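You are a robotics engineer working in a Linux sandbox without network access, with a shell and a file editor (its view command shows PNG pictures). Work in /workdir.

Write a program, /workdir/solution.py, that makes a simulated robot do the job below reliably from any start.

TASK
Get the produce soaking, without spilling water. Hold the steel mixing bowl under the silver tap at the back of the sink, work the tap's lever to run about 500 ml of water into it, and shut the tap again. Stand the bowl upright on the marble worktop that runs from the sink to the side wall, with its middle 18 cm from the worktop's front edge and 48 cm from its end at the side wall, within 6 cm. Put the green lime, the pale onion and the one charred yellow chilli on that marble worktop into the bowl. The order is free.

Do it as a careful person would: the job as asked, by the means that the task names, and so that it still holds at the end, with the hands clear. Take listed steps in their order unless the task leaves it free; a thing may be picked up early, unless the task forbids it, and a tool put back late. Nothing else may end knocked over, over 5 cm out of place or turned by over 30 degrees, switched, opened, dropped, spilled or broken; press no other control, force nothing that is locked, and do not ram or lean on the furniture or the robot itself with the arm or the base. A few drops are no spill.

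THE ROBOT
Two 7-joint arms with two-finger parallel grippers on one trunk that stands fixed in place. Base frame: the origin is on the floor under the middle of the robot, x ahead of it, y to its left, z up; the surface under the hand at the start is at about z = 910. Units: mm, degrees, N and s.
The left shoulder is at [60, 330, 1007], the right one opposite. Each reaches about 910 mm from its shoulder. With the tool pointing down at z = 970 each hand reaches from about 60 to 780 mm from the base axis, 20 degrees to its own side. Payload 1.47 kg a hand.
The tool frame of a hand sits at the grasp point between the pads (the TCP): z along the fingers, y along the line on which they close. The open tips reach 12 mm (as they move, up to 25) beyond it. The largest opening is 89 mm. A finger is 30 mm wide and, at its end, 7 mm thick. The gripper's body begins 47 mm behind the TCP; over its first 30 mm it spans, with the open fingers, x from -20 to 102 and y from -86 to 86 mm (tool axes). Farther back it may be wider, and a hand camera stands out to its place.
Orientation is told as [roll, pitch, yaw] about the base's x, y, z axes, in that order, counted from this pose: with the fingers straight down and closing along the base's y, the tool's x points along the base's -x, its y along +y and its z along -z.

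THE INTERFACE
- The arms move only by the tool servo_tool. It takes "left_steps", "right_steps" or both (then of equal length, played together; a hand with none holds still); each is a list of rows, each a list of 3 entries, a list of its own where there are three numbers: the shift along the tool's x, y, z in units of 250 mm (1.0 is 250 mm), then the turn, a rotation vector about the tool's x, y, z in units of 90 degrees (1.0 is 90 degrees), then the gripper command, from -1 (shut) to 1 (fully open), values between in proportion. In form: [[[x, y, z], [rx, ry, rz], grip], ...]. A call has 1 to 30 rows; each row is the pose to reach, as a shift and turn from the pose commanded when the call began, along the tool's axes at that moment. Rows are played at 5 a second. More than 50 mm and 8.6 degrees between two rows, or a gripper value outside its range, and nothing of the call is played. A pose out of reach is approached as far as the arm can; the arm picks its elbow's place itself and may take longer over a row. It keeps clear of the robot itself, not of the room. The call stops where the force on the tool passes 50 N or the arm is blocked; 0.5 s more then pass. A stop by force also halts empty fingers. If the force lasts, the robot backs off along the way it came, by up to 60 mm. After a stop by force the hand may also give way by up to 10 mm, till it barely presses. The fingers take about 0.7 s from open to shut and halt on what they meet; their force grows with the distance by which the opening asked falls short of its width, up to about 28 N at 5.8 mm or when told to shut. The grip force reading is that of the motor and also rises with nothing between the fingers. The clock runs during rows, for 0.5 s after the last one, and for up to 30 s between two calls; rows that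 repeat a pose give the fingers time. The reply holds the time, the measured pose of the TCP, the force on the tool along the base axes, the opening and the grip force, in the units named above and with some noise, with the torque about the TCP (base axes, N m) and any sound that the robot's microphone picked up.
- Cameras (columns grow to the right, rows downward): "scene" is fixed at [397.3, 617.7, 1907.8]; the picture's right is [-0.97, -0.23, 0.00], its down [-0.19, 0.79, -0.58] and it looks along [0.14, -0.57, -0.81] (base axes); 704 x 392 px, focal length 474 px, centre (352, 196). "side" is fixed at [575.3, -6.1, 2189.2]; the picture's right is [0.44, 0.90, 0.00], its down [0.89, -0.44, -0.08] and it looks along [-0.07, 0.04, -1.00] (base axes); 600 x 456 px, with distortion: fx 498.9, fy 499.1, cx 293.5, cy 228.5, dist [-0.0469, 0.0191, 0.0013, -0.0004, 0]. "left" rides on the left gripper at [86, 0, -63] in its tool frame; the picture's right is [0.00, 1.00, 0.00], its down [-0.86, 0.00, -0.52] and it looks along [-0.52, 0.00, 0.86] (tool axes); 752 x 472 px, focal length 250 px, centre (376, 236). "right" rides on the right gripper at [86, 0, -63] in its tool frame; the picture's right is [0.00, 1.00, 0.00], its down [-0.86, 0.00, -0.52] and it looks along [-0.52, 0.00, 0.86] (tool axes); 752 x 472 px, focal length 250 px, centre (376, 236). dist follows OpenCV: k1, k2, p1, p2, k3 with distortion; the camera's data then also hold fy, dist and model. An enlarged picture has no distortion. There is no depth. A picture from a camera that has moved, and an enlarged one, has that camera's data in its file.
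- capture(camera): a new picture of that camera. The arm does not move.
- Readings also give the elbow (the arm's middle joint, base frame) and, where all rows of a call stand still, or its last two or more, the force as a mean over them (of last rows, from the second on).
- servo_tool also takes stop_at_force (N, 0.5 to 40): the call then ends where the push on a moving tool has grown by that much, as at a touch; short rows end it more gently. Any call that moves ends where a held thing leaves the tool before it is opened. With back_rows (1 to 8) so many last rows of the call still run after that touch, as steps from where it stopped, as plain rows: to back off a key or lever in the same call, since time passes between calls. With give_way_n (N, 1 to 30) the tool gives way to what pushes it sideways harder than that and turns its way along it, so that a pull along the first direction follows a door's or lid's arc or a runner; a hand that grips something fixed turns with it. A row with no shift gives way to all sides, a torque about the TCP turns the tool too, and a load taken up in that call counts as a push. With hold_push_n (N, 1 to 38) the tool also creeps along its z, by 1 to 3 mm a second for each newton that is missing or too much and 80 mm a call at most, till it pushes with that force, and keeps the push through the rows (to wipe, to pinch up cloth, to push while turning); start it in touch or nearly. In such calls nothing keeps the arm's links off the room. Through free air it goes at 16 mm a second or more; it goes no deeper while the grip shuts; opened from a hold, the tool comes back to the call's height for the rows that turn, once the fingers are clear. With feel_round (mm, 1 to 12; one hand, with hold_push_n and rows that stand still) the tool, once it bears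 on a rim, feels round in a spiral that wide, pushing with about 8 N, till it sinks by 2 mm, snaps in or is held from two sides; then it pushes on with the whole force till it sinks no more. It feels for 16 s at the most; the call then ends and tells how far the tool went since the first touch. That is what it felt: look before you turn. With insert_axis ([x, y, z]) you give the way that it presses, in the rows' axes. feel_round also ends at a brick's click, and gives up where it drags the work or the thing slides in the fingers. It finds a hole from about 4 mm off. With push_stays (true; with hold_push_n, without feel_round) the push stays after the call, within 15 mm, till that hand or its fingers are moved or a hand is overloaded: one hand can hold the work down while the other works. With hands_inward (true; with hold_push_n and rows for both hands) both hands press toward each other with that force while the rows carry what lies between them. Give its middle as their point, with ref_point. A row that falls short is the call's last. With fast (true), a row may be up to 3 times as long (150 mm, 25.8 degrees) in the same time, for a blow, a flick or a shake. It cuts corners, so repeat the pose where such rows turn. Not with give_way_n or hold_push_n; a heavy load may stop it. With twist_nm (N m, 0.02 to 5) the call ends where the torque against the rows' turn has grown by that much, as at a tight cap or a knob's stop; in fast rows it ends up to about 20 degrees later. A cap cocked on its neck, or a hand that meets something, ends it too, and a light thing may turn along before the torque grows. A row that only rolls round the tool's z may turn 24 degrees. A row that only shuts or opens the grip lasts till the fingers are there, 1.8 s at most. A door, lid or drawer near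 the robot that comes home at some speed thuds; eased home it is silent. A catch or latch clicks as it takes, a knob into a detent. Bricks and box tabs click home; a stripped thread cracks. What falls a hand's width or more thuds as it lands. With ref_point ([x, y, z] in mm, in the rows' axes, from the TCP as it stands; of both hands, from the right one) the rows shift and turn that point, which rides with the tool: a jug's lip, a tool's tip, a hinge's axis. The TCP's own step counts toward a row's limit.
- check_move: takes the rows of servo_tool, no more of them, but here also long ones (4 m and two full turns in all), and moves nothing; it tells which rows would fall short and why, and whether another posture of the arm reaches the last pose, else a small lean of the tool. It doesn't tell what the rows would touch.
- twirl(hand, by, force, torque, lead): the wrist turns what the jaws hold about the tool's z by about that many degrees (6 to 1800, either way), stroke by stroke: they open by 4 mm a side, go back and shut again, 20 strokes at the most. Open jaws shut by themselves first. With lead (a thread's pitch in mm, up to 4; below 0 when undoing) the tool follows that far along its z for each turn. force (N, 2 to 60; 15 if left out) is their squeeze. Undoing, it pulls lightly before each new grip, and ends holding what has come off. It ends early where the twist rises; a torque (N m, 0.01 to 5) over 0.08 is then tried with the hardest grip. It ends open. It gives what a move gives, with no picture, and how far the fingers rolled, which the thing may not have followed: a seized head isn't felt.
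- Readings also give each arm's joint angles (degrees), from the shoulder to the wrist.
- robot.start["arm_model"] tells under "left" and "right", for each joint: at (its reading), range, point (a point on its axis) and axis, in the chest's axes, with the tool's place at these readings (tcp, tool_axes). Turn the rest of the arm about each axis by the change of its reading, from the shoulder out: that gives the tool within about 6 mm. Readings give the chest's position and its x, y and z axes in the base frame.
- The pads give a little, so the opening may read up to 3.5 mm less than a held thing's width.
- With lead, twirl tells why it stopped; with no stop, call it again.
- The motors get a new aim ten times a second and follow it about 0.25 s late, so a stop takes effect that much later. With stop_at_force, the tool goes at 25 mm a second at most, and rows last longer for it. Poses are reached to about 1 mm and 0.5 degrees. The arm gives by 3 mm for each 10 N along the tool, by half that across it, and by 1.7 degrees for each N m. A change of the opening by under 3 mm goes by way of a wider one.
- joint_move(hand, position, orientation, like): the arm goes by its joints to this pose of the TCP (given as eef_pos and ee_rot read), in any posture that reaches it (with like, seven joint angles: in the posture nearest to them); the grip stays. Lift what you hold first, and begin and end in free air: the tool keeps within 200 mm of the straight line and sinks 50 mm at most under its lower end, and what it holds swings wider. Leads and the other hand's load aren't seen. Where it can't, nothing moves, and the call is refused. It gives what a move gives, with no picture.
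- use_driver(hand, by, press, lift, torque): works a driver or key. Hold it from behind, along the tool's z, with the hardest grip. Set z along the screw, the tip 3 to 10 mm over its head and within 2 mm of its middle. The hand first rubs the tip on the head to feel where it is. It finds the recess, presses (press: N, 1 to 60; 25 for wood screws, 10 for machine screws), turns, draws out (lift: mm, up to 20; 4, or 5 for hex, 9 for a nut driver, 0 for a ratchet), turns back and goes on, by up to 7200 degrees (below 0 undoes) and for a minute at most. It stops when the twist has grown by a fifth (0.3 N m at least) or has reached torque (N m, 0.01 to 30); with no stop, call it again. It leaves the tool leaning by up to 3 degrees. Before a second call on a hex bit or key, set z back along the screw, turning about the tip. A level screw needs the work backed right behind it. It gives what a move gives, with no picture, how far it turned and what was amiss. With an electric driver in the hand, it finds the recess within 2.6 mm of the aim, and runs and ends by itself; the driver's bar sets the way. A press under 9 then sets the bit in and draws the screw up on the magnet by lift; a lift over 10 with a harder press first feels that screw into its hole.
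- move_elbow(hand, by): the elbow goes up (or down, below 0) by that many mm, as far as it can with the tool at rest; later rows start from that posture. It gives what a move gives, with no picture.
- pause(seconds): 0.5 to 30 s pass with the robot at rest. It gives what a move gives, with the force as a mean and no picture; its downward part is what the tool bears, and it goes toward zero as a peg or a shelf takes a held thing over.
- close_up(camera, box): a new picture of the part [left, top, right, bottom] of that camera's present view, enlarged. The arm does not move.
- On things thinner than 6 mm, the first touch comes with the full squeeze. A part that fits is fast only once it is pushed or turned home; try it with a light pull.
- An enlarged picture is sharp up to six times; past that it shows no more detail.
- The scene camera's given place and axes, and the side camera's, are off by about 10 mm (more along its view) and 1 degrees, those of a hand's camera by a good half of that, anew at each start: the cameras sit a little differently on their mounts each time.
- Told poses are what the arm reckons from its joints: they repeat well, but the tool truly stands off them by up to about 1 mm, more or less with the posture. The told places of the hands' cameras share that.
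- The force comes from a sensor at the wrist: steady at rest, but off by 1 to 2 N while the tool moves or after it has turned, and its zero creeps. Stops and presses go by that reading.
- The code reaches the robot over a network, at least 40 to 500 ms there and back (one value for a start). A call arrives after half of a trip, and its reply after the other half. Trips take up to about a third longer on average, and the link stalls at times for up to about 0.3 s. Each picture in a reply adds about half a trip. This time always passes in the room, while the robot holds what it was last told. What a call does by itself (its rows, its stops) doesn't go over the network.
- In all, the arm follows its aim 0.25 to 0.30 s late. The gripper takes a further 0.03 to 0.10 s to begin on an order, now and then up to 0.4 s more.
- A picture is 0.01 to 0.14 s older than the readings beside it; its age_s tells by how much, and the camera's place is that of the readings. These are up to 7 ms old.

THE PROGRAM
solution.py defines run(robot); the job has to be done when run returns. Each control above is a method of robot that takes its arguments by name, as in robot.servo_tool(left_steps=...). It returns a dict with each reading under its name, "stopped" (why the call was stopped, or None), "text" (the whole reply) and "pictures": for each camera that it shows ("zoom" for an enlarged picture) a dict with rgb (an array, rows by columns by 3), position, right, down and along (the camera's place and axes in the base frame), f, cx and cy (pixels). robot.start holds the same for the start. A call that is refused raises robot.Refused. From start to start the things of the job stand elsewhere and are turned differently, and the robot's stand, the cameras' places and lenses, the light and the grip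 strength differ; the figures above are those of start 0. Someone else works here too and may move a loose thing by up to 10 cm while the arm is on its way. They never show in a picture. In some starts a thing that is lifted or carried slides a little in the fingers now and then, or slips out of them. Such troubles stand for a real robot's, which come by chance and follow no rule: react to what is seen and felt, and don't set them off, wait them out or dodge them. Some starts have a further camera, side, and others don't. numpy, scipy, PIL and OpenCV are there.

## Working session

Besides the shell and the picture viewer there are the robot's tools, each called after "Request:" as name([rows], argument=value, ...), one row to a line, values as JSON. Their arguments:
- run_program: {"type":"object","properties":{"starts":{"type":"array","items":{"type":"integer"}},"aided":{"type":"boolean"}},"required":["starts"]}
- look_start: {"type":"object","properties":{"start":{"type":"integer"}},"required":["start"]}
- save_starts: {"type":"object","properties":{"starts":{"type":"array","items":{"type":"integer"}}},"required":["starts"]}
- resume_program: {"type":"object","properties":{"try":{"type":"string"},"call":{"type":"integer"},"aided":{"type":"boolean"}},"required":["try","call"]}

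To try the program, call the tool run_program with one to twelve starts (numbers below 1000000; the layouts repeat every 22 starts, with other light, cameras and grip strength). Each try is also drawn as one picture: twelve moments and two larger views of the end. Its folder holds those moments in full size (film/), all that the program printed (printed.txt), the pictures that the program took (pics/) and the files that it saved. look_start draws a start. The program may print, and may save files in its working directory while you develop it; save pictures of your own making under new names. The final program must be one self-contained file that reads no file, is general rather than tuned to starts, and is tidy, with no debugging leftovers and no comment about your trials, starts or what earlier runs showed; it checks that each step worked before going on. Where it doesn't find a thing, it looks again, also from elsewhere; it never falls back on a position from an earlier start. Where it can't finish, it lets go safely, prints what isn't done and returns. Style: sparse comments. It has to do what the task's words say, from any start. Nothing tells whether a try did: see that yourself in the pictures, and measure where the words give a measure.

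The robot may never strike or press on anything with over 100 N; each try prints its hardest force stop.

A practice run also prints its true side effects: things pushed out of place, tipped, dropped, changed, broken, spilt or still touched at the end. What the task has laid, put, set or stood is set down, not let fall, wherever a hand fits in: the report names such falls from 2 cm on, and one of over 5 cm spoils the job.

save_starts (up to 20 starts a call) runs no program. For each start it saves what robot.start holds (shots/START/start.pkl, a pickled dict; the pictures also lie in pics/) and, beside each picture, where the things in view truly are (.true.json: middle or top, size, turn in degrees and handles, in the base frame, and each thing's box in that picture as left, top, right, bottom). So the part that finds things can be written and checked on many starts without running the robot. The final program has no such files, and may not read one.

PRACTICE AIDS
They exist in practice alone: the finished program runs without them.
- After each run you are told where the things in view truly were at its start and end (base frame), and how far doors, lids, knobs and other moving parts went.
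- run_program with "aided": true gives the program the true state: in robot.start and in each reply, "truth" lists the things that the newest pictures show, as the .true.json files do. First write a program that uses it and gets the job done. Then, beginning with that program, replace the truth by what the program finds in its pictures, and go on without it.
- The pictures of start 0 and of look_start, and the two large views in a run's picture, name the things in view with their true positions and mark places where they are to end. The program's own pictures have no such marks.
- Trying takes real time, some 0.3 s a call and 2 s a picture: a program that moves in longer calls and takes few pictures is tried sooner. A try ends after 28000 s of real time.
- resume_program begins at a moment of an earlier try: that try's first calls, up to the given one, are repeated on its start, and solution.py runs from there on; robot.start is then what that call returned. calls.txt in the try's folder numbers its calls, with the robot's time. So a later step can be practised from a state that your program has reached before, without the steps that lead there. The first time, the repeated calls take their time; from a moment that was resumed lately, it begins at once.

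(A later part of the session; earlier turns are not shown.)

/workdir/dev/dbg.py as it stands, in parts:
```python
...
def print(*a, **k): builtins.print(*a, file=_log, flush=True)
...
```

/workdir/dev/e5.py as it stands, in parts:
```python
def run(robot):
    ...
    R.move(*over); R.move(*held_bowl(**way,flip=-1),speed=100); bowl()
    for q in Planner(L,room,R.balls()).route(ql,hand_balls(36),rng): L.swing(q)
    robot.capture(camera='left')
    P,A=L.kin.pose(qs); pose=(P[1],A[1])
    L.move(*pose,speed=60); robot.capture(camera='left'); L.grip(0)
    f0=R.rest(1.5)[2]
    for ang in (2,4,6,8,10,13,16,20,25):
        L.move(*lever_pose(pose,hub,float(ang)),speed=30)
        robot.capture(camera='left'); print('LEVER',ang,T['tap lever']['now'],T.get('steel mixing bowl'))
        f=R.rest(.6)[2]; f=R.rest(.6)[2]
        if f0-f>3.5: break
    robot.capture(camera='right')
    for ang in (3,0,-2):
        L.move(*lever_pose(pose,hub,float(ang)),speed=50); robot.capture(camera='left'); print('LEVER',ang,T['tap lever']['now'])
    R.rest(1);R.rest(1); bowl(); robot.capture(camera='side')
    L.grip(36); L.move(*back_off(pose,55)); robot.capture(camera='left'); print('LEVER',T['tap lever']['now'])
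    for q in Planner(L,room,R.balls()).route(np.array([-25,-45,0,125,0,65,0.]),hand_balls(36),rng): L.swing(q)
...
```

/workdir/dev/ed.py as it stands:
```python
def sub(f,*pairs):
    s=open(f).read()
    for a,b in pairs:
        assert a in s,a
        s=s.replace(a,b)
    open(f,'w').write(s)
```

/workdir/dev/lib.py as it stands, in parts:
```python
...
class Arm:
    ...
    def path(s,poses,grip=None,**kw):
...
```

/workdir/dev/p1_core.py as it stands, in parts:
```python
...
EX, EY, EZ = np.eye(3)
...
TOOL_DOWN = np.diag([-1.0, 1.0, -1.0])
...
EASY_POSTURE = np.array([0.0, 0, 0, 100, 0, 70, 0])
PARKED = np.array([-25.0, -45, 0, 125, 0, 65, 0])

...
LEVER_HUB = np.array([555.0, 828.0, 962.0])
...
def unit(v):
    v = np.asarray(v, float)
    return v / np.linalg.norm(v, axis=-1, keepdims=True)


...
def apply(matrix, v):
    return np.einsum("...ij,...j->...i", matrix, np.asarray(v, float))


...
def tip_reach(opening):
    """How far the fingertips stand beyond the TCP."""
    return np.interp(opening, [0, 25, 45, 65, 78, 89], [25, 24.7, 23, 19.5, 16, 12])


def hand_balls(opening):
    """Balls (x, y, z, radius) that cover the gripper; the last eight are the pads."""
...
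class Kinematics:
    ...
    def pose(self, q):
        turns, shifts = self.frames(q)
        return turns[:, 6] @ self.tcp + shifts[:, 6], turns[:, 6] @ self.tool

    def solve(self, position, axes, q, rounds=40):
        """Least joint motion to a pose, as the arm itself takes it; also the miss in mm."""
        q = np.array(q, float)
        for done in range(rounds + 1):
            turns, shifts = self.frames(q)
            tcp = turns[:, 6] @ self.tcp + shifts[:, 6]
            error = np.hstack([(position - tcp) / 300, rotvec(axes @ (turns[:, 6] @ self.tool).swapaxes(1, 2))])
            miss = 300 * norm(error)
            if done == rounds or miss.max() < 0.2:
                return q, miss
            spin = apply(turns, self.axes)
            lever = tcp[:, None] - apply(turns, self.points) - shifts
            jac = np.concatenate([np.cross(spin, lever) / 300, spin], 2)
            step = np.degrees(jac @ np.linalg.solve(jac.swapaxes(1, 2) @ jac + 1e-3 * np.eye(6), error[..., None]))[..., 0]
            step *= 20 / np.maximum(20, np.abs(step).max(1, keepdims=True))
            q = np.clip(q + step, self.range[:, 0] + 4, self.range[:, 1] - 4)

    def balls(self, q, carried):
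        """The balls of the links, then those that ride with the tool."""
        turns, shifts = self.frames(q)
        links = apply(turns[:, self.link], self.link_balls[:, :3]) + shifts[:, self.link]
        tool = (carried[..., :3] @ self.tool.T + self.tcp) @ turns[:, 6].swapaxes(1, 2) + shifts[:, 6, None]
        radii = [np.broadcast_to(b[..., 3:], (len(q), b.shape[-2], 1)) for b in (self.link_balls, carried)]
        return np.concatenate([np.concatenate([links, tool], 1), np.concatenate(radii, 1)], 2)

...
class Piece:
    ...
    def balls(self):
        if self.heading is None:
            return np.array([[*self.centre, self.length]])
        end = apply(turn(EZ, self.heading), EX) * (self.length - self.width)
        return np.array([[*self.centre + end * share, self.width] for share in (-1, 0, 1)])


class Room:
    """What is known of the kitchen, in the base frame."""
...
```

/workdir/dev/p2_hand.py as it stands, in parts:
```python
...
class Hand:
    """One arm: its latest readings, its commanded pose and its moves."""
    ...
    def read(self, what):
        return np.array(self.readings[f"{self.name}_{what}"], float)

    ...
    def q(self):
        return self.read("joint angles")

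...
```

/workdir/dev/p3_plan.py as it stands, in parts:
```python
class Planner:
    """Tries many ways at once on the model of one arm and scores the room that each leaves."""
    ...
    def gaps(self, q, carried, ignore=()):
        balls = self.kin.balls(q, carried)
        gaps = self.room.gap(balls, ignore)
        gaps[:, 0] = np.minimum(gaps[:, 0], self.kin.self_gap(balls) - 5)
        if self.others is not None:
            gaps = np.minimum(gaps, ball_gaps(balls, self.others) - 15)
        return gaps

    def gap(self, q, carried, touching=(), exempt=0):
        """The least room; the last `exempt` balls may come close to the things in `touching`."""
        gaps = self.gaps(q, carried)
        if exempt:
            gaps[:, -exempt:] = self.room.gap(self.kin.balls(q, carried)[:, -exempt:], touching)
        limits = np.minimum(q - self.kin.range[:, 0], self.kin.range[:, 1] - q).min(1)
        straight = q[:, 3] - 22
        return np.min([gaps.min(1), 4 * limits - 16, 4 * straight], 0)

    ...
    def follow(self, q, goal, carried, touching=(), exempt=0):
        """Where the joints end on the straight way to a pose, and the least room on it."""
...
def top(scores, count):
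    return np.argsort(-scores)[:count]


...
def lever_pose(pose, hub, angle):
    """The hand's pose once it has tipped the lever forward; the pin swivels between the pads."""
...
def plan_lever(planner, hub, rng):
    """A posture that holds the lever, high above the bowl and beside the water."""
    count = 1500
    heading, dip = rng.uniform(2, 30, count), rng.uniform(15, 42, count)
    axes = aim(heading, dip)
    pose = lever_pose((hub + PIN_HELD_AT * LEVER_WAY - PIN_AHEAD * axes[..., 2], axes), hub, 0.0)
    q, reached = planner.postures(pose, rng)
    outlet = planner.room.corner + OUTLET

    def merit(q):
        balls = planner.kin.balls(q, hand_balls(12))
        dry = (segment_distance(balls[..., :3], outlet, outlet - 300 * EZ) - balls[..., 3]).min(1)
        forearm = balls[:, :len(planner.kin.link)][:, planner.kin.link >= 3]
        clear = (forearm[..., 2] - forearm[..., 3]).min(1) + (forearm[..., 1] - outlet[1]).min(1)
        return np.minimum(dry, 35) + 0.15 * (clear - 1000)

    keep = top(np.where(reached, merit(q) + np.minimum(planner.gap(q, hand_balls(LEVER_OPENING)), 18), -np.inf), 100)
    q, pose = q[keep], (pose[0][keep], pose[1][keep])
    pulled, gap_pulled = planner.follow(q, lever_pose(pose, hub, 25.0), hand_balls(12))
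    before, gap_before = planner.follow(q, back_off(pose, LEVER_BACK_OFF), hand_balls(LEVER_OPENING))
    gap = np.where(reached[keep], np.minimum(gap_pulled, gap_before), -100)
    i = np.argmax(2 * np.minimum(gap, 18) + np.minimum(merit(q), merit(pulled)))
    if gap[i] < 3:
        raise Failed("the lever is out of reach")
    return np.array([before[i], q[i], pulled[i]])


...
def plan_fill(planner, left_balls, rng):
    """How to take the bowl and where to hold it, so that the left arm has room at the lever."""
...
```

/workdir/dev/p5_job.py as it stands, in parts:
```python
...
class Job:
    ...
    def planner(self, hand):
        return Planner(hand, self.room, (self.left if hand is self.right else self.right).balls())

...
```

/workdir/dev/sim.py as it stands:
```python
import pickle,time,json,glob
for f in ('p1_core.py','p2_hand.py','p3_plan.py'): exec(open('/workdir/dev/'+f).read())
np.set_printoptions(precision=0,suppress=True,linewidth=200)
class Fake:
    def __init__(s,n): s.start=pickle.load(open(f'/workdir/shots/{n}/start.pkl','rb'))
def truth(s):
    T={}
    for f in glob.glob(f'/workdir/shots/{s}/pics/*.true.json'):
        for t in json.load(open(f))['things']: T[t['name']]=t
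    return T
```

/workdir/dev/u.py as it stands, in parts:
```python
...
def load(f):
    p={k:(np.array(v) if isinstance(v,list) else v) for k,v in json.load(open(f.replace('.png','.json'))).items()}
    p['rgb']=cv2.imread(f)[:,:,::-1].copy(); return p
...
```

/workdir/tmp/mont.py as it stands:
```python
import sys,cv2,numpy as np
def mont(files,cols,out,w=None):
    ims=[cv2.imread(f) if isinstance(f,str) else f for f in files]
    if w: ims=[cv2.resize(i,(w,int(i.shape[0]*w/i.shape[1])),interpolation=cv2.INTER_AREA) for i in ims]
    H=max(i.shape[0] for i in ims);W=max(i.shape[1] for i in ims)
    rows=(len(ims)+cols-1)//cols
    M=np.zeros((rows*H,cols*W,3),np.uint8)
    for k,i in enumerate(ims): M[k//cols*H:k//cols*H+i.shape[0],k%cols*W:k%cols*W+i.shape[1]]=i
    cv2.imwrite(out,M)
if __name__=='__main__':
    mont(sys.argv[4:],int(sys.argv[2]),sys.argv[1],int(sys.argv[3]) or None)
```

```bash
cd /workdir; cat > lg.sh <<'E'
# usage: lg.sh rundir from to
awk -v a=$2 -v b=$3 '/^ #/{n=substr($1,2)+0} n>=a&&n<=b' /workdir/runs/$1/log.txt | sed -e 's/  */ /g' -e 's/the force on the tool changed by.*/FORCE/' -e 's/now None//' -e 's/\.0,/,/g' -e 's/steel mixing //' | grep -v "tap lever" | cut -c1-${4:-200}
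E
sh lg.sh 016_start19 17 60 260 | sed -e 's/ q \[[^]]*\]//';  sh lg.sh 016_start18 36 58 | sed -e 's/ q \[[^]]*\]//'
```

```text
 #17 capture right
 #18 servo r t29.9 p [ 524 -205 1062] F [0.7, -0.3, 0.9] T [0, 0.12, 0.04] o 50.0 0.0
 #19 capture right
 #20 servo r t30.8 p [ 524 -205 1062] F [0.85, -0.63, 0.97] T [0.05, 0.15, 0.05] o 50.0 0.1
 #21 servo r t34.5 p [ 538 -181 992] F [-0.1, 0.1, 0.0] T [-0.01, -0.02, 0.01] o 50.0 0.0
 #22 servo r t35.7 p [ 538 -181 991] F [0.23, 0.12, -0.03] T [0.02, 0.03, -0.05] o 12.0 20.7
 #23 servo r t36.9 p [ 541 -176 1008] F [0.5, 0, -3.1] T [-0.35, 0.2, -0.04] o 12.4 20.2
 TRUTH 23 bowl [597, -76, 996.0] tilt 3 
 #24 servo r t55.3 p [666 181 937] F [0, 0.2, -3.5] T [-0.38, 0.12, 0.0] o 12.4 20.3
 TRUTH 24 bowl [702, 290, 924.0] tilt 2 
 #25 servo r t56.1 p [666 181 937] F [0.01, 0, -3.33] T [-0.4, 0.14, 0.01] o 12.4 20.5
 #26 servo l t57.3 p [ 385 481 1228] F [-1.46, 0.32, -1.76] T [0.02, -0.33, -0.09] o 35.7 0.1
 #27 joint l t60.4 p [ 550 6 1479] F [-2.7, 0.4, -1.3] T [-0.18, -0.17, 0.3] o 35.7 0.0 dq 4
 #28 joint l t62.2 p [ 879 241 1081] F [-1.7, 0.6, -2.0] T [0.01, -0.38, -0.11] o 35.7 0.1 dq 0
 #29 capture left
 #30 servo l t63.1 p [ 879 241 1082] F [-1.5, 0.4, -1.8] T [0.01, -0.34, -0.09] o 35.7 0.1
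 #31 servo l t65.9 p [ 920 252 1048] F [0.1, -0.6, 0.5] T [0.04, 0.05, 0.07] o 35.7 0.0
 #32 servo l t67.1 p [ 920 252 1048] F [0.34, -0.24, 0.23] T [0.08, 0.02, 0.06] o 11.1 22.1
 #33 pause r t69.7 p [665 181 938] F [-0.06, -0.01, -3.12] T [-0.38, 0.1, -0.01] o 12.4 20.3
 #34 servo l t71.1 p [ 906 252 1047] F [10.5, -1, 1.0] T [0.31, -0.34, -0.04] o 11.5 22.2
 #35 pause r t72.5 p [666 181 938] F [-0.03, -0.02, -3.31] T [-0.42, 0.13, -0.01] o 12.4 20.7
 #36 pause r t73.8 p [666 181 938] F [-0.04, 0.01, -3.58] T [-0.44, 0.13, -0.01] o 12.4 20.9
 #37 pause r t75.2 p [665 180 937] F [-0.08, 0, -3.87] T [-0.46, 0.15, 0.0] o 12.4 20.4
 #38 pause r t76.5 p [665 180 937] F [-0.14, 0, -4.18] T [-0.5, 0.16, -0.01] o 12.4 19.9
 #39 pause r t77.9 p [665 180 937] F [-0.14, 0, -4.49] T [-0.54, 0.19, 0.0] o 12.4 20.1
 #40 pause r t79.3 p [665 180 937] F [-0.21, 0.03, -4.81] T [-0.58, 0.16, -0.02] o 12.4 20.3
 #41 pause r t80.7 p [665 180 936] F [-0.24, 0.02, -5.07] T [-0.61, 0.17, -0.01] o 12.4 19.8
 #42 pause r t82.0 p [665 180 936] F [-0.23, 0.02, -5.44] T [-0.63, 0.18, -0.02] o 13.2 19.4
 TRUTH 42 bowl [701, 288, 919.0] tilt 0 
 #43 pause r t83.4 p [665 180 936] F [-0.23, 0.01, -5.7] T [-0.63, 0.18, -0.02] o 13.7 19.5
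 #44 pause r t84.8 p [665 180 936] F [-0.22, 0, -6.12] T [-0.69, 0.19, -0.02] o 15.1 19.5
 TRUTH 44 bowl [700, 286, 908.0] tilt 4 
 #45 pause r t86.1 p [665 180 936] F [-0.19, -0.05, -6.49] T [-0.68, 0.22, 0.0] o 15.1 19.2
 #46 pause r t87.5 p [665 180 936] F [-0.22, -0.09, -6.79] T [-0.74, 0.21, -0.02] o 15.1 19.0
 #47 pause r t88.8 p [665 180 936] F [-0.25, -0.1, -7.03] T [-0.79, 0.23, -0.02] o 15.1 19.1
 #48 pause r t91.4 p [664 180 935] F [-0.27, -0.12, -7.46] T [-0.82, 0.27, -0.01] o 15.1 19.3
 #49 servo l t92.8 p [ 917 251 1048] F [-18.6, 0, 1.4] T [-0.03, 0.43, 0.06] o 11.5 22.0 left hand out of reach, approached as far as the arm can: row 4 (row 4: the arm is stretched; short by 7.0 mm and 1.0 degrees)
 #50 pause r t95.4 p [664 180 936] F [-0.26, -0.16, -8.03] T [-0.84, 0.29, 0.0] o 15.1 19.8
 #51 pause r t97.9 p [664 180 936] F [-0.25, -0.12, -8.04] T [-0.86, 0.27, -0.01] o 15.1 19.4
WATER 501.8399999999999
 #52 servo l t98.9 p [ 917 251 1048] F [-24.7, -0.2, 1.7] T [0.03, 0.59, 0.12] o 11.5 21.2 left hand out of reach, approached as far as the arm can: row 2 (row 2: the arm is stretched; short by 5.0 mm and 0.0 degrees)
 #53 servo l t100.8 p [ 917 251 1048] F [-0.45, -0.07, 0.21] T [0, -0.01, 0.0] o 36.3 0.1
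 #54 servo l t102.2 p [ 900 247 1065] F [-0.2, 0.4, 0.0] T [-0.03, -0.02, -0.05] o 36.3 0.0 left hand out of reach, approached as far as the arm can: row 4 (row 4: joint 4 at its end (1 is at the shoulder); short by 6.0 mm and 0.0 degr
 #55 joint l t103.8 p [ 901 276 1095] F [-1.1, 0.4, 1.6] T [-0.04, 0.02, -0.05] o 44.7 0.1 dq 111 stopped (left hand): the force on the tool passed its limit at 50 N (the readings are from after the stop); the commanded pose is now the
 TRUTH 55 bowl [697, 283, 902.0] tilt 6 
 TRUTH 55 tap spout [847, 325, 1182.0] tilt None now -5.1
TROUBLE a move ended early: stopped (left hand): the force on the tool passed its limit at 50 N (the readings are from after the stop); the commanded pose is now the measured one
 #56 servo r t109.2 p [663 180 829] F [-0.5, 0.3, -5.8] T [-0.55, 0.24, 0.1] o 14.7 19.1 stopped in row 4 (right hand): FORCE
 TRUTH 56 bowl [698, 286, 805.0] tilt 3 
 #57 servo r t111.1 p [663 181 830] F [-0.06, 0.13, -0.8] T [-0.02, 0, -0.02] o 49.6 0.1
 TRUTH 57 bowl [696, 281, 802.0] tilt 0 
 #58 servo r t113.6 p [640 169 891] F [1.4, 2.4, 0.8] T [-0.07, 0.02, 0.06] o 38.0 0.0 stopped in row 9 (right hand): the force on the tool passed its limit at 50 N (the readings are from after the stop); the commanded pose is now t
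view [-0. -0. 0.] 139 [ -5.8 -38.6 12.3 116.7 7.3 59.3 -1. ]
 #59 joint r t117.2 p [ 495 -227 1264] F [0.4, -2.2, 1.9] T [0.23, 0.22, 0.22] o 38.9 0.0 dq 0
 #60 servo r t118.3 p [ 458 -245 1277] F [0.2, -2.4, 2.3] T [0.25, 0.24, 0.24] o 50.0 0.0
 #36 pause r t81.7 p [644 143 934] F [0.09, 0.1, -4.24] T [-0.51, 0.12, 0.01] o 18.8 26.1
 #37 pause r t83.1 p [644 143 933] F [0.19, 0.14, -4.75] T [-0.55, 0.12, 0.01] o 18.8 25.7
 #38 pause r t84.7 p [644 143 933] F [0.17, 0.11, -4.99] T [-0.59, 0.15, 0.02] o 18.8 25.7
 #39 pause r t86.1 p [644 143 933] F [0.17, 0.13, -5.29] T [-0.67, 0.14, 0.01] o 18.8 26.3
 #40 pause r t87.7 p [644 143 933] F [0.19, 0.11, -5.73] T [-0.71, 0.15, 0.01] o 18.8 26.3
 #41 pause r t89.2 p [643 143 933] F [0.22, 0.24, -6.14] T [-0.75, 0.18, 0.03] o 18.8 25.8
 #42 pause r t90.6 p [643 143 933] F [0.23, 0.19, -6.63] T [-0.79, 0.18, 0.01] o 18.8 26.0
 #43 pause r t92.1 p [644 143 932] F [0.27, 0.09, -7.12] T [-0.86, 0.23, 0.03] o 18.8 25.7
 #44 pause r t93.7 p [644 143 932] F [0.21, 0.1, -7.42] T [-0.92, 0.18, 0.0] o 18.8 26.0
 #45 pause r t95.9 p [644 143 932] F [0.21, 0.11, -8.07] T [-1.01, 0.21, 0.01] o 18.8 25.4
 #46 servo l t97.4 p [ 871 203 1047] F [-25.2, 0.6, 0.0] T [-0.18, 0.43, 0.06] o 11.2 28.0
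 #47 pause r t100.1 p [643 143 933] F [-0.04, -0.15, -9.09] T [-0.98, 0.18, -0.01] o 18.8 26.4
 #48 pause r t102.8 p [643 143 933] F [-0.03, -0.06, -9.02] T [-1.01, 0.18, -0.01] o 19.2 25.7
WATER 570.18
 #49 servo l t103.9 p [ 871 203 1047] F [-7.2, -0.9, 0.0] T [0.1, 0.19, -0.02] o 11.2 27.7
 #50 servo l t105.7 p [ 871 203 1046] F [-0.41, -0.12, 0.03] T [-0.01, -0.01, -0.01] o 35.9 0.1
 #51 servo l t107.6 p [ 829 196 1083] F [-0.1, -0.1, 0.0] T [0.01, 0, 0.01] o 35.9 0.0
 #52 joint l t111.0 p [ 601 59 1488] F [-1, -0.7, 0.4] T [0.05, 0, 0.16] o 35.9 0.0 dq 2
 #53 joint l t112.6 p [ 526 145 1310] F [-1.1, -0.7, -0.1] T [0.06, -0.1, 0.14] o 35.9 0.0 dq 0
 #54 joint l t114.4 p [ 448 479 1214] F [0.2, 0, -0.1] T [-0.01, 0.02, 0.02] o 35.9 0.0 dq 0
 #55 servo l t115.8 p [ 384 481 1228] F [-0.1, 0.2, -0.1] T [-0.02, -0.02, -0.01] o 35.9 0.0
setdown [ 23. 24. 24. 23. 8. -100. -100.]
 #56 servo r t135.4 p [ 422 -205 1035] F [-0.3, -0.3, -10.2] T [-0.54, 0.66, 0.02] o 19.2 25.7
 TRUTH 56 bowl [507, -133, 997.0] tilt 6 
 #57 servo r t137.9 p [ 420 -206 1009] F [0, -0.1, -5.3] T [-0.22, 0.31, 0.02] o 18.8 25.9 stopped in row 10 (right hand): FORCE
 TRUTH 57 bowl [507, -133, 976.0] tilt 4 
 #58 servo r t140.9 p [ 421 -207 1008] F [-0.35, -0.3, -1.04] T [0.01, 0.01, 0.01] o 50.4 0.1
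 TRUTH 58 bowl [504, -137, 972.0] tilt 0 
```

```bash
cd /workdir/dev && cat > water.py <<'E'
import re,glob,sys,numpy as np
np.set_printoptions(precision=2,suppress=True,linewidth=220)
D=[]
for f in sorted(sum([glob.glob(f'/workdir/runs/{p}/log.txt') for p in sys.argv[1:]],[])):
    ev=[];ang=0;W=None
    for l in open(f):
        m=re.match(r' #(\d+) (\w+) ([lr]) t([\d.]+) .* F \[([^]]*)\] T \[([^]]*)\] o ([\d.]+)',l)
        if m: ev.append([m[2],m[3],float(m[4]),np.array(m[5].split(','),float),np.array(m[6].split(','),float),ang,float(m[7])])
        m=re.search(r'tap lever.* now (\S+)',l)
        if m: ang=float(m[1]); ev[-1][5]=ang
        if l.startswith('WATER'): W=float(l.split()[1]); break
    if W is None: continue
    i0=[i for i,e in enumerate(ev) if e[0]=='pause'][0]; ev=ev[i0:]
    P=[e for e in ev if e[0]=='pause' and e[5]>3]
    if len(P)<4: continue
    t=np.array([e[2] for e in P]); F=np.array([e[3] for e in P]); a=np.array([e[5] for e in P])
    L=[e for e in ev if e[1]=='l']
    D.append((f.split('/')[3],t,F,a,L[0][2]-0.65,L[-1][2]-0.75,W,ev))
A=np.array([[d[3][3:-1].mean(),np.polyfit(d[1][3:-1],-d[2][3:-1,2]*102,1)[0]] for d in D])
k=np.polyfit(A[:,0],A[:,1],1); print(k, (A[:,1]-np.polyval(k,A[:,0])).std())
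for n,t,F,a,t0,t1,W,ev in D:
    tt=np.linspace(t0,t1,500); V=np.cumsum(np.polyval(k,np.interp(tt,t,a)))*(tt[1]-tt[0])
    print(n,round(W),round(V[-1]),round(a.mean(),1),'resid',np.round((ev[0][3][2]-F[:,2])*102-np.interp(t-0.4,tt,V)).astype(int),'dFxy',(ev[-1][3]-ev[0][3])[:2], 'o',ev[0][6],ev[-1][6])
E
python3 water.py '01[56]*'
```

```text
[ 2.66 -3.69] 1.6715247820453836
015_start10 495 456 12.7 resid [17 18 26 30 33 37 36 37 44 29] dFxy [ 0.1  -0.03] o 15.1 17.6
015_start11 521 496 14.3 resid [-16 -32 -49 -32 -30 -13  -5 -25 -27 -21] dFxy [0.18 0.1 ] o 17.2 18.0
015_start12 500 482 11.8 resid [ 0 -6 -9 -3 -2 -8  6 11  7  4  4] dFxy [ 0.04 -0.2 ] o 15.3 17.7
015_start15 500 485 13.1 resid [-25 -12 -11 -10  -6  -6  -8 -15 -17 -13  -7] dFxy [0.12 0.01] o 14.0 15.9
015_start16 491 501 11.4 resid [-47 -50 -46 -23 -26 -11 -20 -29 -32 -31 -25  -6] dFxy [-0.04 -0.48] o 21.3 21.7
015_start2 504 481 13.0 resid [-15 -23  -4   7  -3  -7  -2   7   0   6   5] dFxy [-0.04 -0.32] o 14.7 17.7
015_start3 529 515 12.4 resid [-28 -22 -15 -19 -15 -13 -18 -17 -19 -16 -12 -12] dFxy [ 0.03 -0.12] o 14.8 17.7
015_start4 523 512 12.5 resid [-10 -14 -21 -24 -19 -20 -14 -12 -16 -13 -17 -12] dFxy [-0.04 -0.03] o 12.5 15.2
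015_start5 525 467 12.7 resid [21 40 37 38 48 36  8 32 52] dFxy [0.29 0.03] o 14.1 15.1
015_start6 503 518 11.5 resid [-29 -24 -15 -17 -20 -13 -14 -17 -25 -26 -12 -25 -39 -31 -15] dFxy [0.25 0.15] o 14.7 17.3
015_start7 483 488 12.4 resid [-11 -11  -9 -10 -10  -8  -3  -4 -14 -14 -14 -10] dFxy [0.04 0.19] o 15.2 17.6
015_start8 548 517 11.9 resid [  3   1  20  15  15   9   3 -14  10  12 -23 -22] dFxy [ 0.15 -0.15] o 12.8 15.6
016_start17 508 664 11.6 resid [24 43 35 25 24 33 27  9 25  9] dFxy [0.4  0.24] o 13.7 16.3
016_start18 570 547 12.3 resid [-19 -13  -1 -23 -32 -34 -36 -28 -22 -39 -39] dFxy [-0.08  0.07] o 18.8 19.2
016_start19 502 476 9.6 resid [-16 -16 -17 -13 -12  -9 -13  -4  -9   3  12  11   6  -9] dFxy [-0.19 -0.11] o 12.4 15.1
016_start20 542 728 11.8 resid [ -5 -10 -24 -36 -30 -11 -27 -43 -42 -51 -39 -53] dFxy [0.08 0.44] o 12.5 15.1
016_start21 484 457 11.7 resid [-27 -30 -31   2   9   5   9  13  22  -2] dFxy [ 0.29 -0.06] o 12.8 15.1
016_start22 478 505 11.3 resid [-14 -23 -32 -28 -32 -35 -28 -24 -19 -24 -18 -12 -11] dFxy [0.17 0.26] o 16.8 16.8
016_start27 488 486 12.5 resid [ -4 -11 -19   3  -1  -1   3  -1 -11] dFxy [0.25 0.07] o 12.8 15.2
016_start37 511 511 13.0 resid [-13 -22 -21 -28 -29 -28 -19 -17 -11 -30] dFxy [-0.01 -0.12] o 14.8 17.8
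```

```bash
cd /workdir/dev && python3 - <<'E'
from ed import sub
sub('p3_plan.py',('''        straight = q[:, 3] - 22
        return np.min([gaps.min(1), 4 * limits - 16, 4 * straight], 0)''','''        return np.min([gaps.min(1), 4 * limits - 16, q[:, 3] - STRAIGHT_ELBOW], 0)'''),
("rng.uniform(15, 42, count)","rng.uniform(5, 42, count)"),
("    gap = np.where(reached[keep], np.minimum(gap_pulled, gap_before), -100)\n","    pushed = planner.follow(q, lever_pose(pose, hub, -10.0), hand_balls(12))[0]\n    gap = np.where(reached[keep], np.min([gap_pulled, gap_before, pushed[:, 3] - STRAIGHT_ELBOW], 0), -100)\n"))
sub('p1_core.py',("PARKED =","STRAIGHT_ELBOW = 25.0\nPARKED ="))
E
cat > t13.py <<'E'
exec(open('sim.py').read())
r=Fake(0);rd=dict(r.start);L=Hand(r,'left',rd);R=Hand(r,'right',rd);rng=np.random.default_rng(0)
for cx in (200,270,370,400,430):
  for cy in (-640,-570,-500):
    room=Room([cx,cy]); 
    try:
        qs=plan_lever(Planner(L,room,None),room.corner+LEVER_HUB,rng); room.bowl=room.corner[:2]+[220,490]
        print(cx,cy,qs[1],L.kin.pose(qs)[1][1][:,2]*100)
        plan_fill(Planner(R,room,L.kin.balls(PARKED[None],hand_balls(40))[0]),L.kin.balls(qs,hand_balls(20)).reshape(-1,4),rng)
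    except Failed as e: print(cx,cy,e)
E
python3 t13.py; cd ..; python3 tmp/mont.py tmp/m.png 4 470 $(ls runs/015_start5/pics/*.png | grep -v -E "scene|side|000_")
```

```text
200 -640 [ 70.  37. -65. 102.  12.  14.  24.] [ 77.  19. -60.]
fill 8 25 41 [  14.  -61.   -3.  150.    8.   73. -121.] [(array([335., 859., 992.]), 73, 5, 42, 36)]
200 -570 [ 60.  28. -57. 106.  31.  11.  -9.] [ 76.   8. -64.]
fill 8 23 67 [   2.  -42.    4.  139.   23.   73. -157.] [(array([337., 857., 984.]), 76, 6, 41, 35)]
200 -500 [ 39.  20. -40. 107.  20.  10. -11.] [ 75.   7. -66.]
fill 8 24 47 [   4.  -51.   22.  143.   28.   68. -123.] [(array([342., 861., 986.]), 67, 6, 35, 34)]
270 -640 [ 53.  47. -56.  80.  22.  24.  17.] [ 75.  18. -63.]
fill 8 21 46 [ -29.  -47.   21.  139.   35.   75. -153.] [(array([344., 866., 986.]), 72, 5, 30, 34)]
270 -570 [ 42.  38. -44.  86.  14.  18.  12.] [ 75.  16. -64.]
fill 8 25 59 [  -7.  -33.   13.  134.   26.   68. -152.] [(array([331., 856., 992.]), 72, 5, 46, 38)]
270 -500 [ 25.  31. -29.  89.  12.  14.   0.] [ 76.  11. -64.]
fill 8 22 39 [  13.  -37.   17.  137.   17.   58. -107.] [(array([342., 853., 988.]), 65, 5, 42, 35)]
370 -640 [ 33.  63. -45.  54.  19.   9.  19.] [ 92.  11. -39.]
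fill 8 26 44 [-112.   40.  131.  127.  -23.   62. -106.] [(array([342., 856., 980.]), 77, 6, 39, 27)]
370 -570 [ 20.  55. -27.  55.  11.  16.   9.] [ 85.   9. -51.]
fill 8 21 26 [ 64. -30. -32. 130. -22.  56. -74.] [(array([349., 834., 979.]), 54, 3, 56, 29)]
370 -500 [  6.  51. -10.  60.  -2.   9.   8.] [ 87.   7. -49.]
fill 8 16 23 [ 18. -18.  15. 124.   1.  52. -80.] [(array([312., 857., 970.]), 45, 8, 62, 16)]
400 -640 [ 23.  75. -47.  33.   5.   9.  37.] [ 96.  11. -26.]
fill 8 20 21 [ 57. -30. -33. 129. -20.  56. -79.] [(array([332., 851., 964.]), 68, 3, 50, 20)]
400 -570 [ 16.  68. -30.  36.   3.  16.  23.] [ 90.  14. -41.]
fill 8 21 49 [  -9.  -13.   18.  118.   21.   59. -139.] [(array([327., 848., 983.]), 62, 6, 55, 21)]
400 -500 [  5.  64. -11.  37.  -2.  19.  10.] [ 87.   9. -48.]
fill 40 5 24 [ 48. -13. -14. 120.  -9.  52. -76.] [(array([321., 845., 983.]), 36, 16, 61, 5)]
430 -640 the lever is out of reach
430 -570 the lever is out of reach
430 -500 the lever is out of reach
```

View /workdir/tmp/m.png

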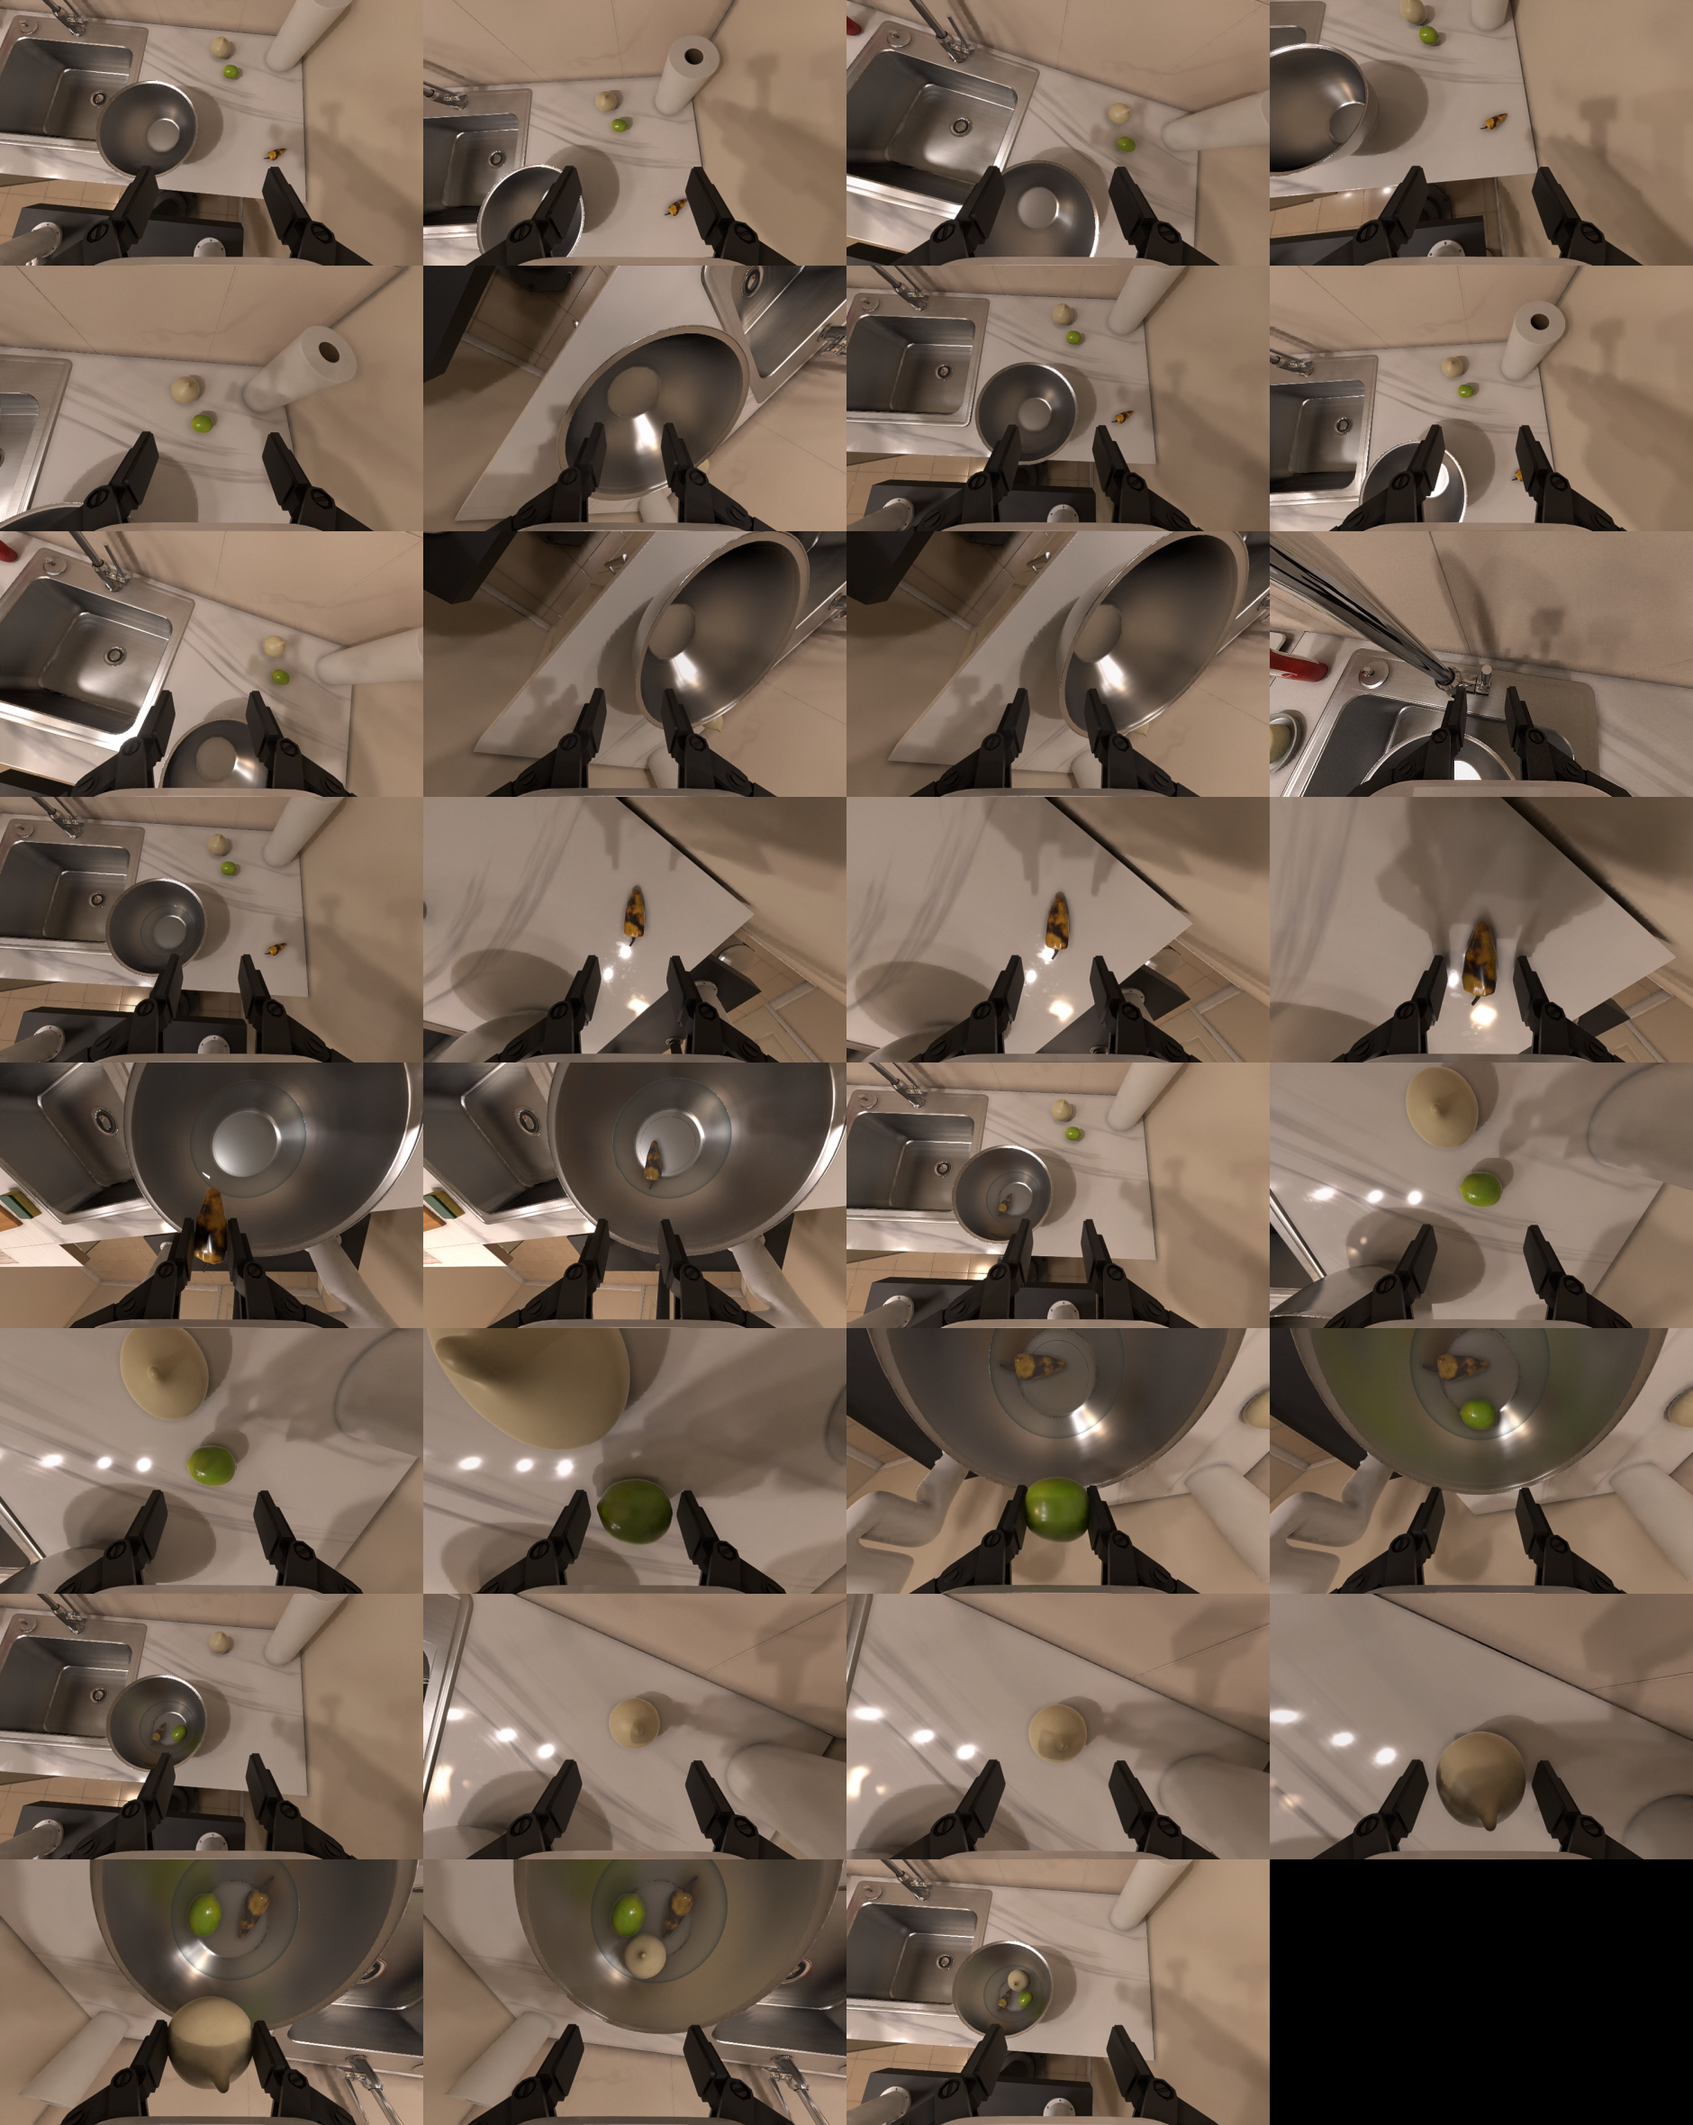

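```bash
cd /workdir/dev && cat > p4_see.py <<'E'


class Picture:
    """A hand camera's picture with the pose of the tool that carried it."""

    def __init__(self, shot, tool, opening):
        self.tool, self.opening = tool, opening
        self.told = (np.array(shot["position"], float), np.column_stack([shot[k] for k in ("right", "down", "along")]))
        self.place, self.axes = self.told
        self.focal, self.middle = shot["f"], np.array([shot["cx"], shot["cy"]]) - 0.5
        self.rgb = np.asarray(shot["rgb"], np.float32)
        self.light = np.log(cv2.GaussianBlur(self.rgb.mean(2), (0, 0), 0.8) + 12)

    def mounted(self, shift, tilt):
        """The camera's pose, shifted on its mount and tilted about the TCP (both in the tool's axes)."""
        tcp, axes = self.tool
        swing = Rotation.from_rotvec(np.radians(tilt) @ axes.T).as_matrix()
        return tcp + apply(swing, self.told[0] - tcp + shift @ axes.T), swing @ self.told[1]

    def project(self, points, pose=None):
        place, axes = pose or (self.place, self.axes)
        local = (points - place[..., None, :]) @ axes
        return self.middle + self.focal * local[..., :2] / np.maximum(local[..., 2:], 1)

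    def cast(self, pixels, z):
        """Where the pixels' rays meet the level z."""
        rays = (np.asarray(pixels) - self.middle) / self.focal @ self.axes[:, :2].T + self.axes[:, 2]
        return self.place + rays * (z - self.place[2]) / np.minimum(rays[..., 2:], -1e-3)


def sample(channel, pixels):
    flat = pixels.reshape(-1, pixels.shape[-2], 2).astype(np.float32)
    return cv2.remap(channel, flat, None, cv2.INTER_LINEAR, borderMode=cv2.BORDER_CONSTANT, borderValue=np.nan).reshape(pixels.shape[:-1])


def steps(picture, channel, inner, outer, span, pose=None):
    """How much a channel rises across edges, each marked by a point just inside and one just outside."""
    a, b = picture.project(inner, pose), picture.project(outer, pose)
    middle, across = (a + b) / 2, span * unit(b - a + 1e-9)
    return np.nan_to_num(sample(channel, middle + across) - sample(channel, middle - across))


def climb(score, start, spread, rounds=8, count=400):
    """Maximise a function of batches of vectors by narrowing a cloud of guesses."""
    rng = np.random.default_rng(0)
    best = np.asarray(start, float) + rng.normal(size=(count, len(start))) * spread
    for _ in range(rounds):
        guesses = rng.multivariate_normal(best.mean(0), 1.5 * np.cov(best.T), count)
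        guesses[:10] = best[:10]
        scores = score(guesses)
        best = guesses[top(scores, count // 10)]
    return best[0], scores.max()


def edge_points(edges):
    """Pairs of points along straight edges, given as (end, end, way to the lighter side, count)."""
    points = np.vstack([np.linspace(a, b, count) for a, b, _, count in edges])
    ways = np.vstack([np.tile(way, (count, 1)) for _, _, way, count in edges])
    return points - 0.1 * ways, points + 0.1 * ways


def find_mount_shift(picture):
    """How far the camera sits off its told place, from the outline of the open fingers."""
    near, far, tip = picture.opening / 2, picture.opening / 2 + 6.6, tip_reach(picture.opening)
    edges = []
    for side in (-1, 1):
        edges += [((-15, side * near, tip - 32), (-15, side * near, tip - 4), -side * EY, 14),
                  ((-11, side * near, tip), (11, side * near, tip), -side * EY, 14),
                  ((15, side * (near + 2), tip), (15, side * (far - 2), tip), EZ, 6),
                  ((15, side * far, tip - 16), (15, side * far, tip - 3), side * EY, 12)]
    edges, shift = edge_points(edges), np.zeros(3)
    for span, spread in ((9, 6), (4, 2), (1.5, 0.7)):
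        shift, fit = climb(lambda shifts: np.tanh(steps(picture, picture.light, *on_tool(edges, picture.tool), span, picture.mounted(shifts, np.zeros(3)))).mean(1), shift, spread)
    return shift, fit


def on_tool(points, pose):
    return np.asarray(points) @ pose[1].T + pose[0]
E
cat > ds.py <<'E'
exec(open('/workdir/dev/sim.py').read())
exec(open('/workdir/dev/p4_see.py').read())
import sys,os
sys.path.insert(0,'/workdir/tmp'); from mont import mont
np.set_printoptions(precision=1,suppress=True,linewidth=200)
def tool(rd,h): return np.array(rd[h+'_eef_pos'],float), Rotation.from_euler('xyz',rd[h+'_ee_rot'],degrees=True).as_matrix()@TOOL_DOWN
def startpic(n,h):
    st=Fake(n).start; return Picture(st['pictures'][h],tool(st,h),st[h+'_opening'])
def runpic(f):
    d,b=f.split('/pics/'); h=b[4:-4]; shot=json.load(open(f[:-4]+'.json')); shot['rgb']=cv2.imread(f)[:,:,::-1]
    rd=json.load(open(f'{d}/t{b[:3]}.json')); p=Picture(shot,tool(rd,h),rd[h+'_opening']); p.T={t['name']:t for t in rd['truth'] or []}; p.file=f; return p
def bgr(p): return np.ascontiguousarray(p.rgb[:,:,::-1]).astype(np.uint8)
def dots(im,uv,c=(0,255,0),s=1,o=(0,0)):
    for u in np.reshape(uv,(-1,2)):
        if np.abs(u).max()<5000: cv2.circle(im,tuple(np.round((u-o+.5)*s-.5).astype(int).tolist()),1,c,-1)
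    return im
E
cat > t14.py <<'E'
exec(open('ds.py').read())
ims=[];S=[]
for n in range(40):
  for h in ('left','right'):
    p=startpic(n,h); s,f=find_mount_shift(p); S.append([*s,f])
    p.place,p.axes=p.mounted(s,np.zeros(3))
    pts=[np.linspace(a,b,12)*[1,sd,1] for sd in (1,-1) for a,b in (((-15,44.4,-24),(-15,44.4,12)),((-15,44.4,12),(15,44.4,12)),((15,51,12),(15,51,-20)))]
    im=cv2.resize(np.clip(bgr(p)[260:440,180:580]*1.8,0,255).astype(np.uint8),None,fx=1.5,fy=1.5)
    ims.append(dots(im,p.project(on_tool(pts,p.tool)),s=1.5,o=(180,260)))
S=np.array(S); print(S.mean(0),S.std(0),np.abs(S).max(0)); print(np.sort(S[:,3]*100))
mont([ims[i] for i in np.argsort(S[:,3])[:9]],3,'../tmp/m.png')
E
time python3 t14.py; ls ../runs/015_start5 | head -12
```

```text
[-0.1  0.1  1.2  0.6] [4.7 3.6 5.6 0.1] [10.8  9.9 13.7  0.8]
[52.4 52.5 52.5 52.6 53.2 53.6 55.5 55.6 56.  56.1 56.4 56.4 56.8 57.4 58.8 59.1 59.7 60.  60.1 60.1 61.3 61.5 61.6 61.7 61.8 61.8 61.9 62.  62.4 62.4 62.5 63.2 63.2 63.5 64.1 64.4 64.5 64.6 64.6
 64.7 64.7 64.7 65.1 65.3 65.3 65.4 66.1 66.1 66.3 66.3 66.6 66.8 67.1 68.7 68.8 68.8 69.2 69.3 69.7 69.8 70.1 70.2 70.3 70.6 70.8 70.8 70.9 71.2 71.3 71.3 71.5 71.8 71.9 72.2 73.6 74.3 74.4 74.5
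 74.8 75.5]
calls.txt
film
film.png
log.txt
pics
printed.txt
solution.py
t000.json
t006.json
t008.json
t010.json
t012.json
real	0m13.516s
user	0m13.019s
sys	0m0.295s
```

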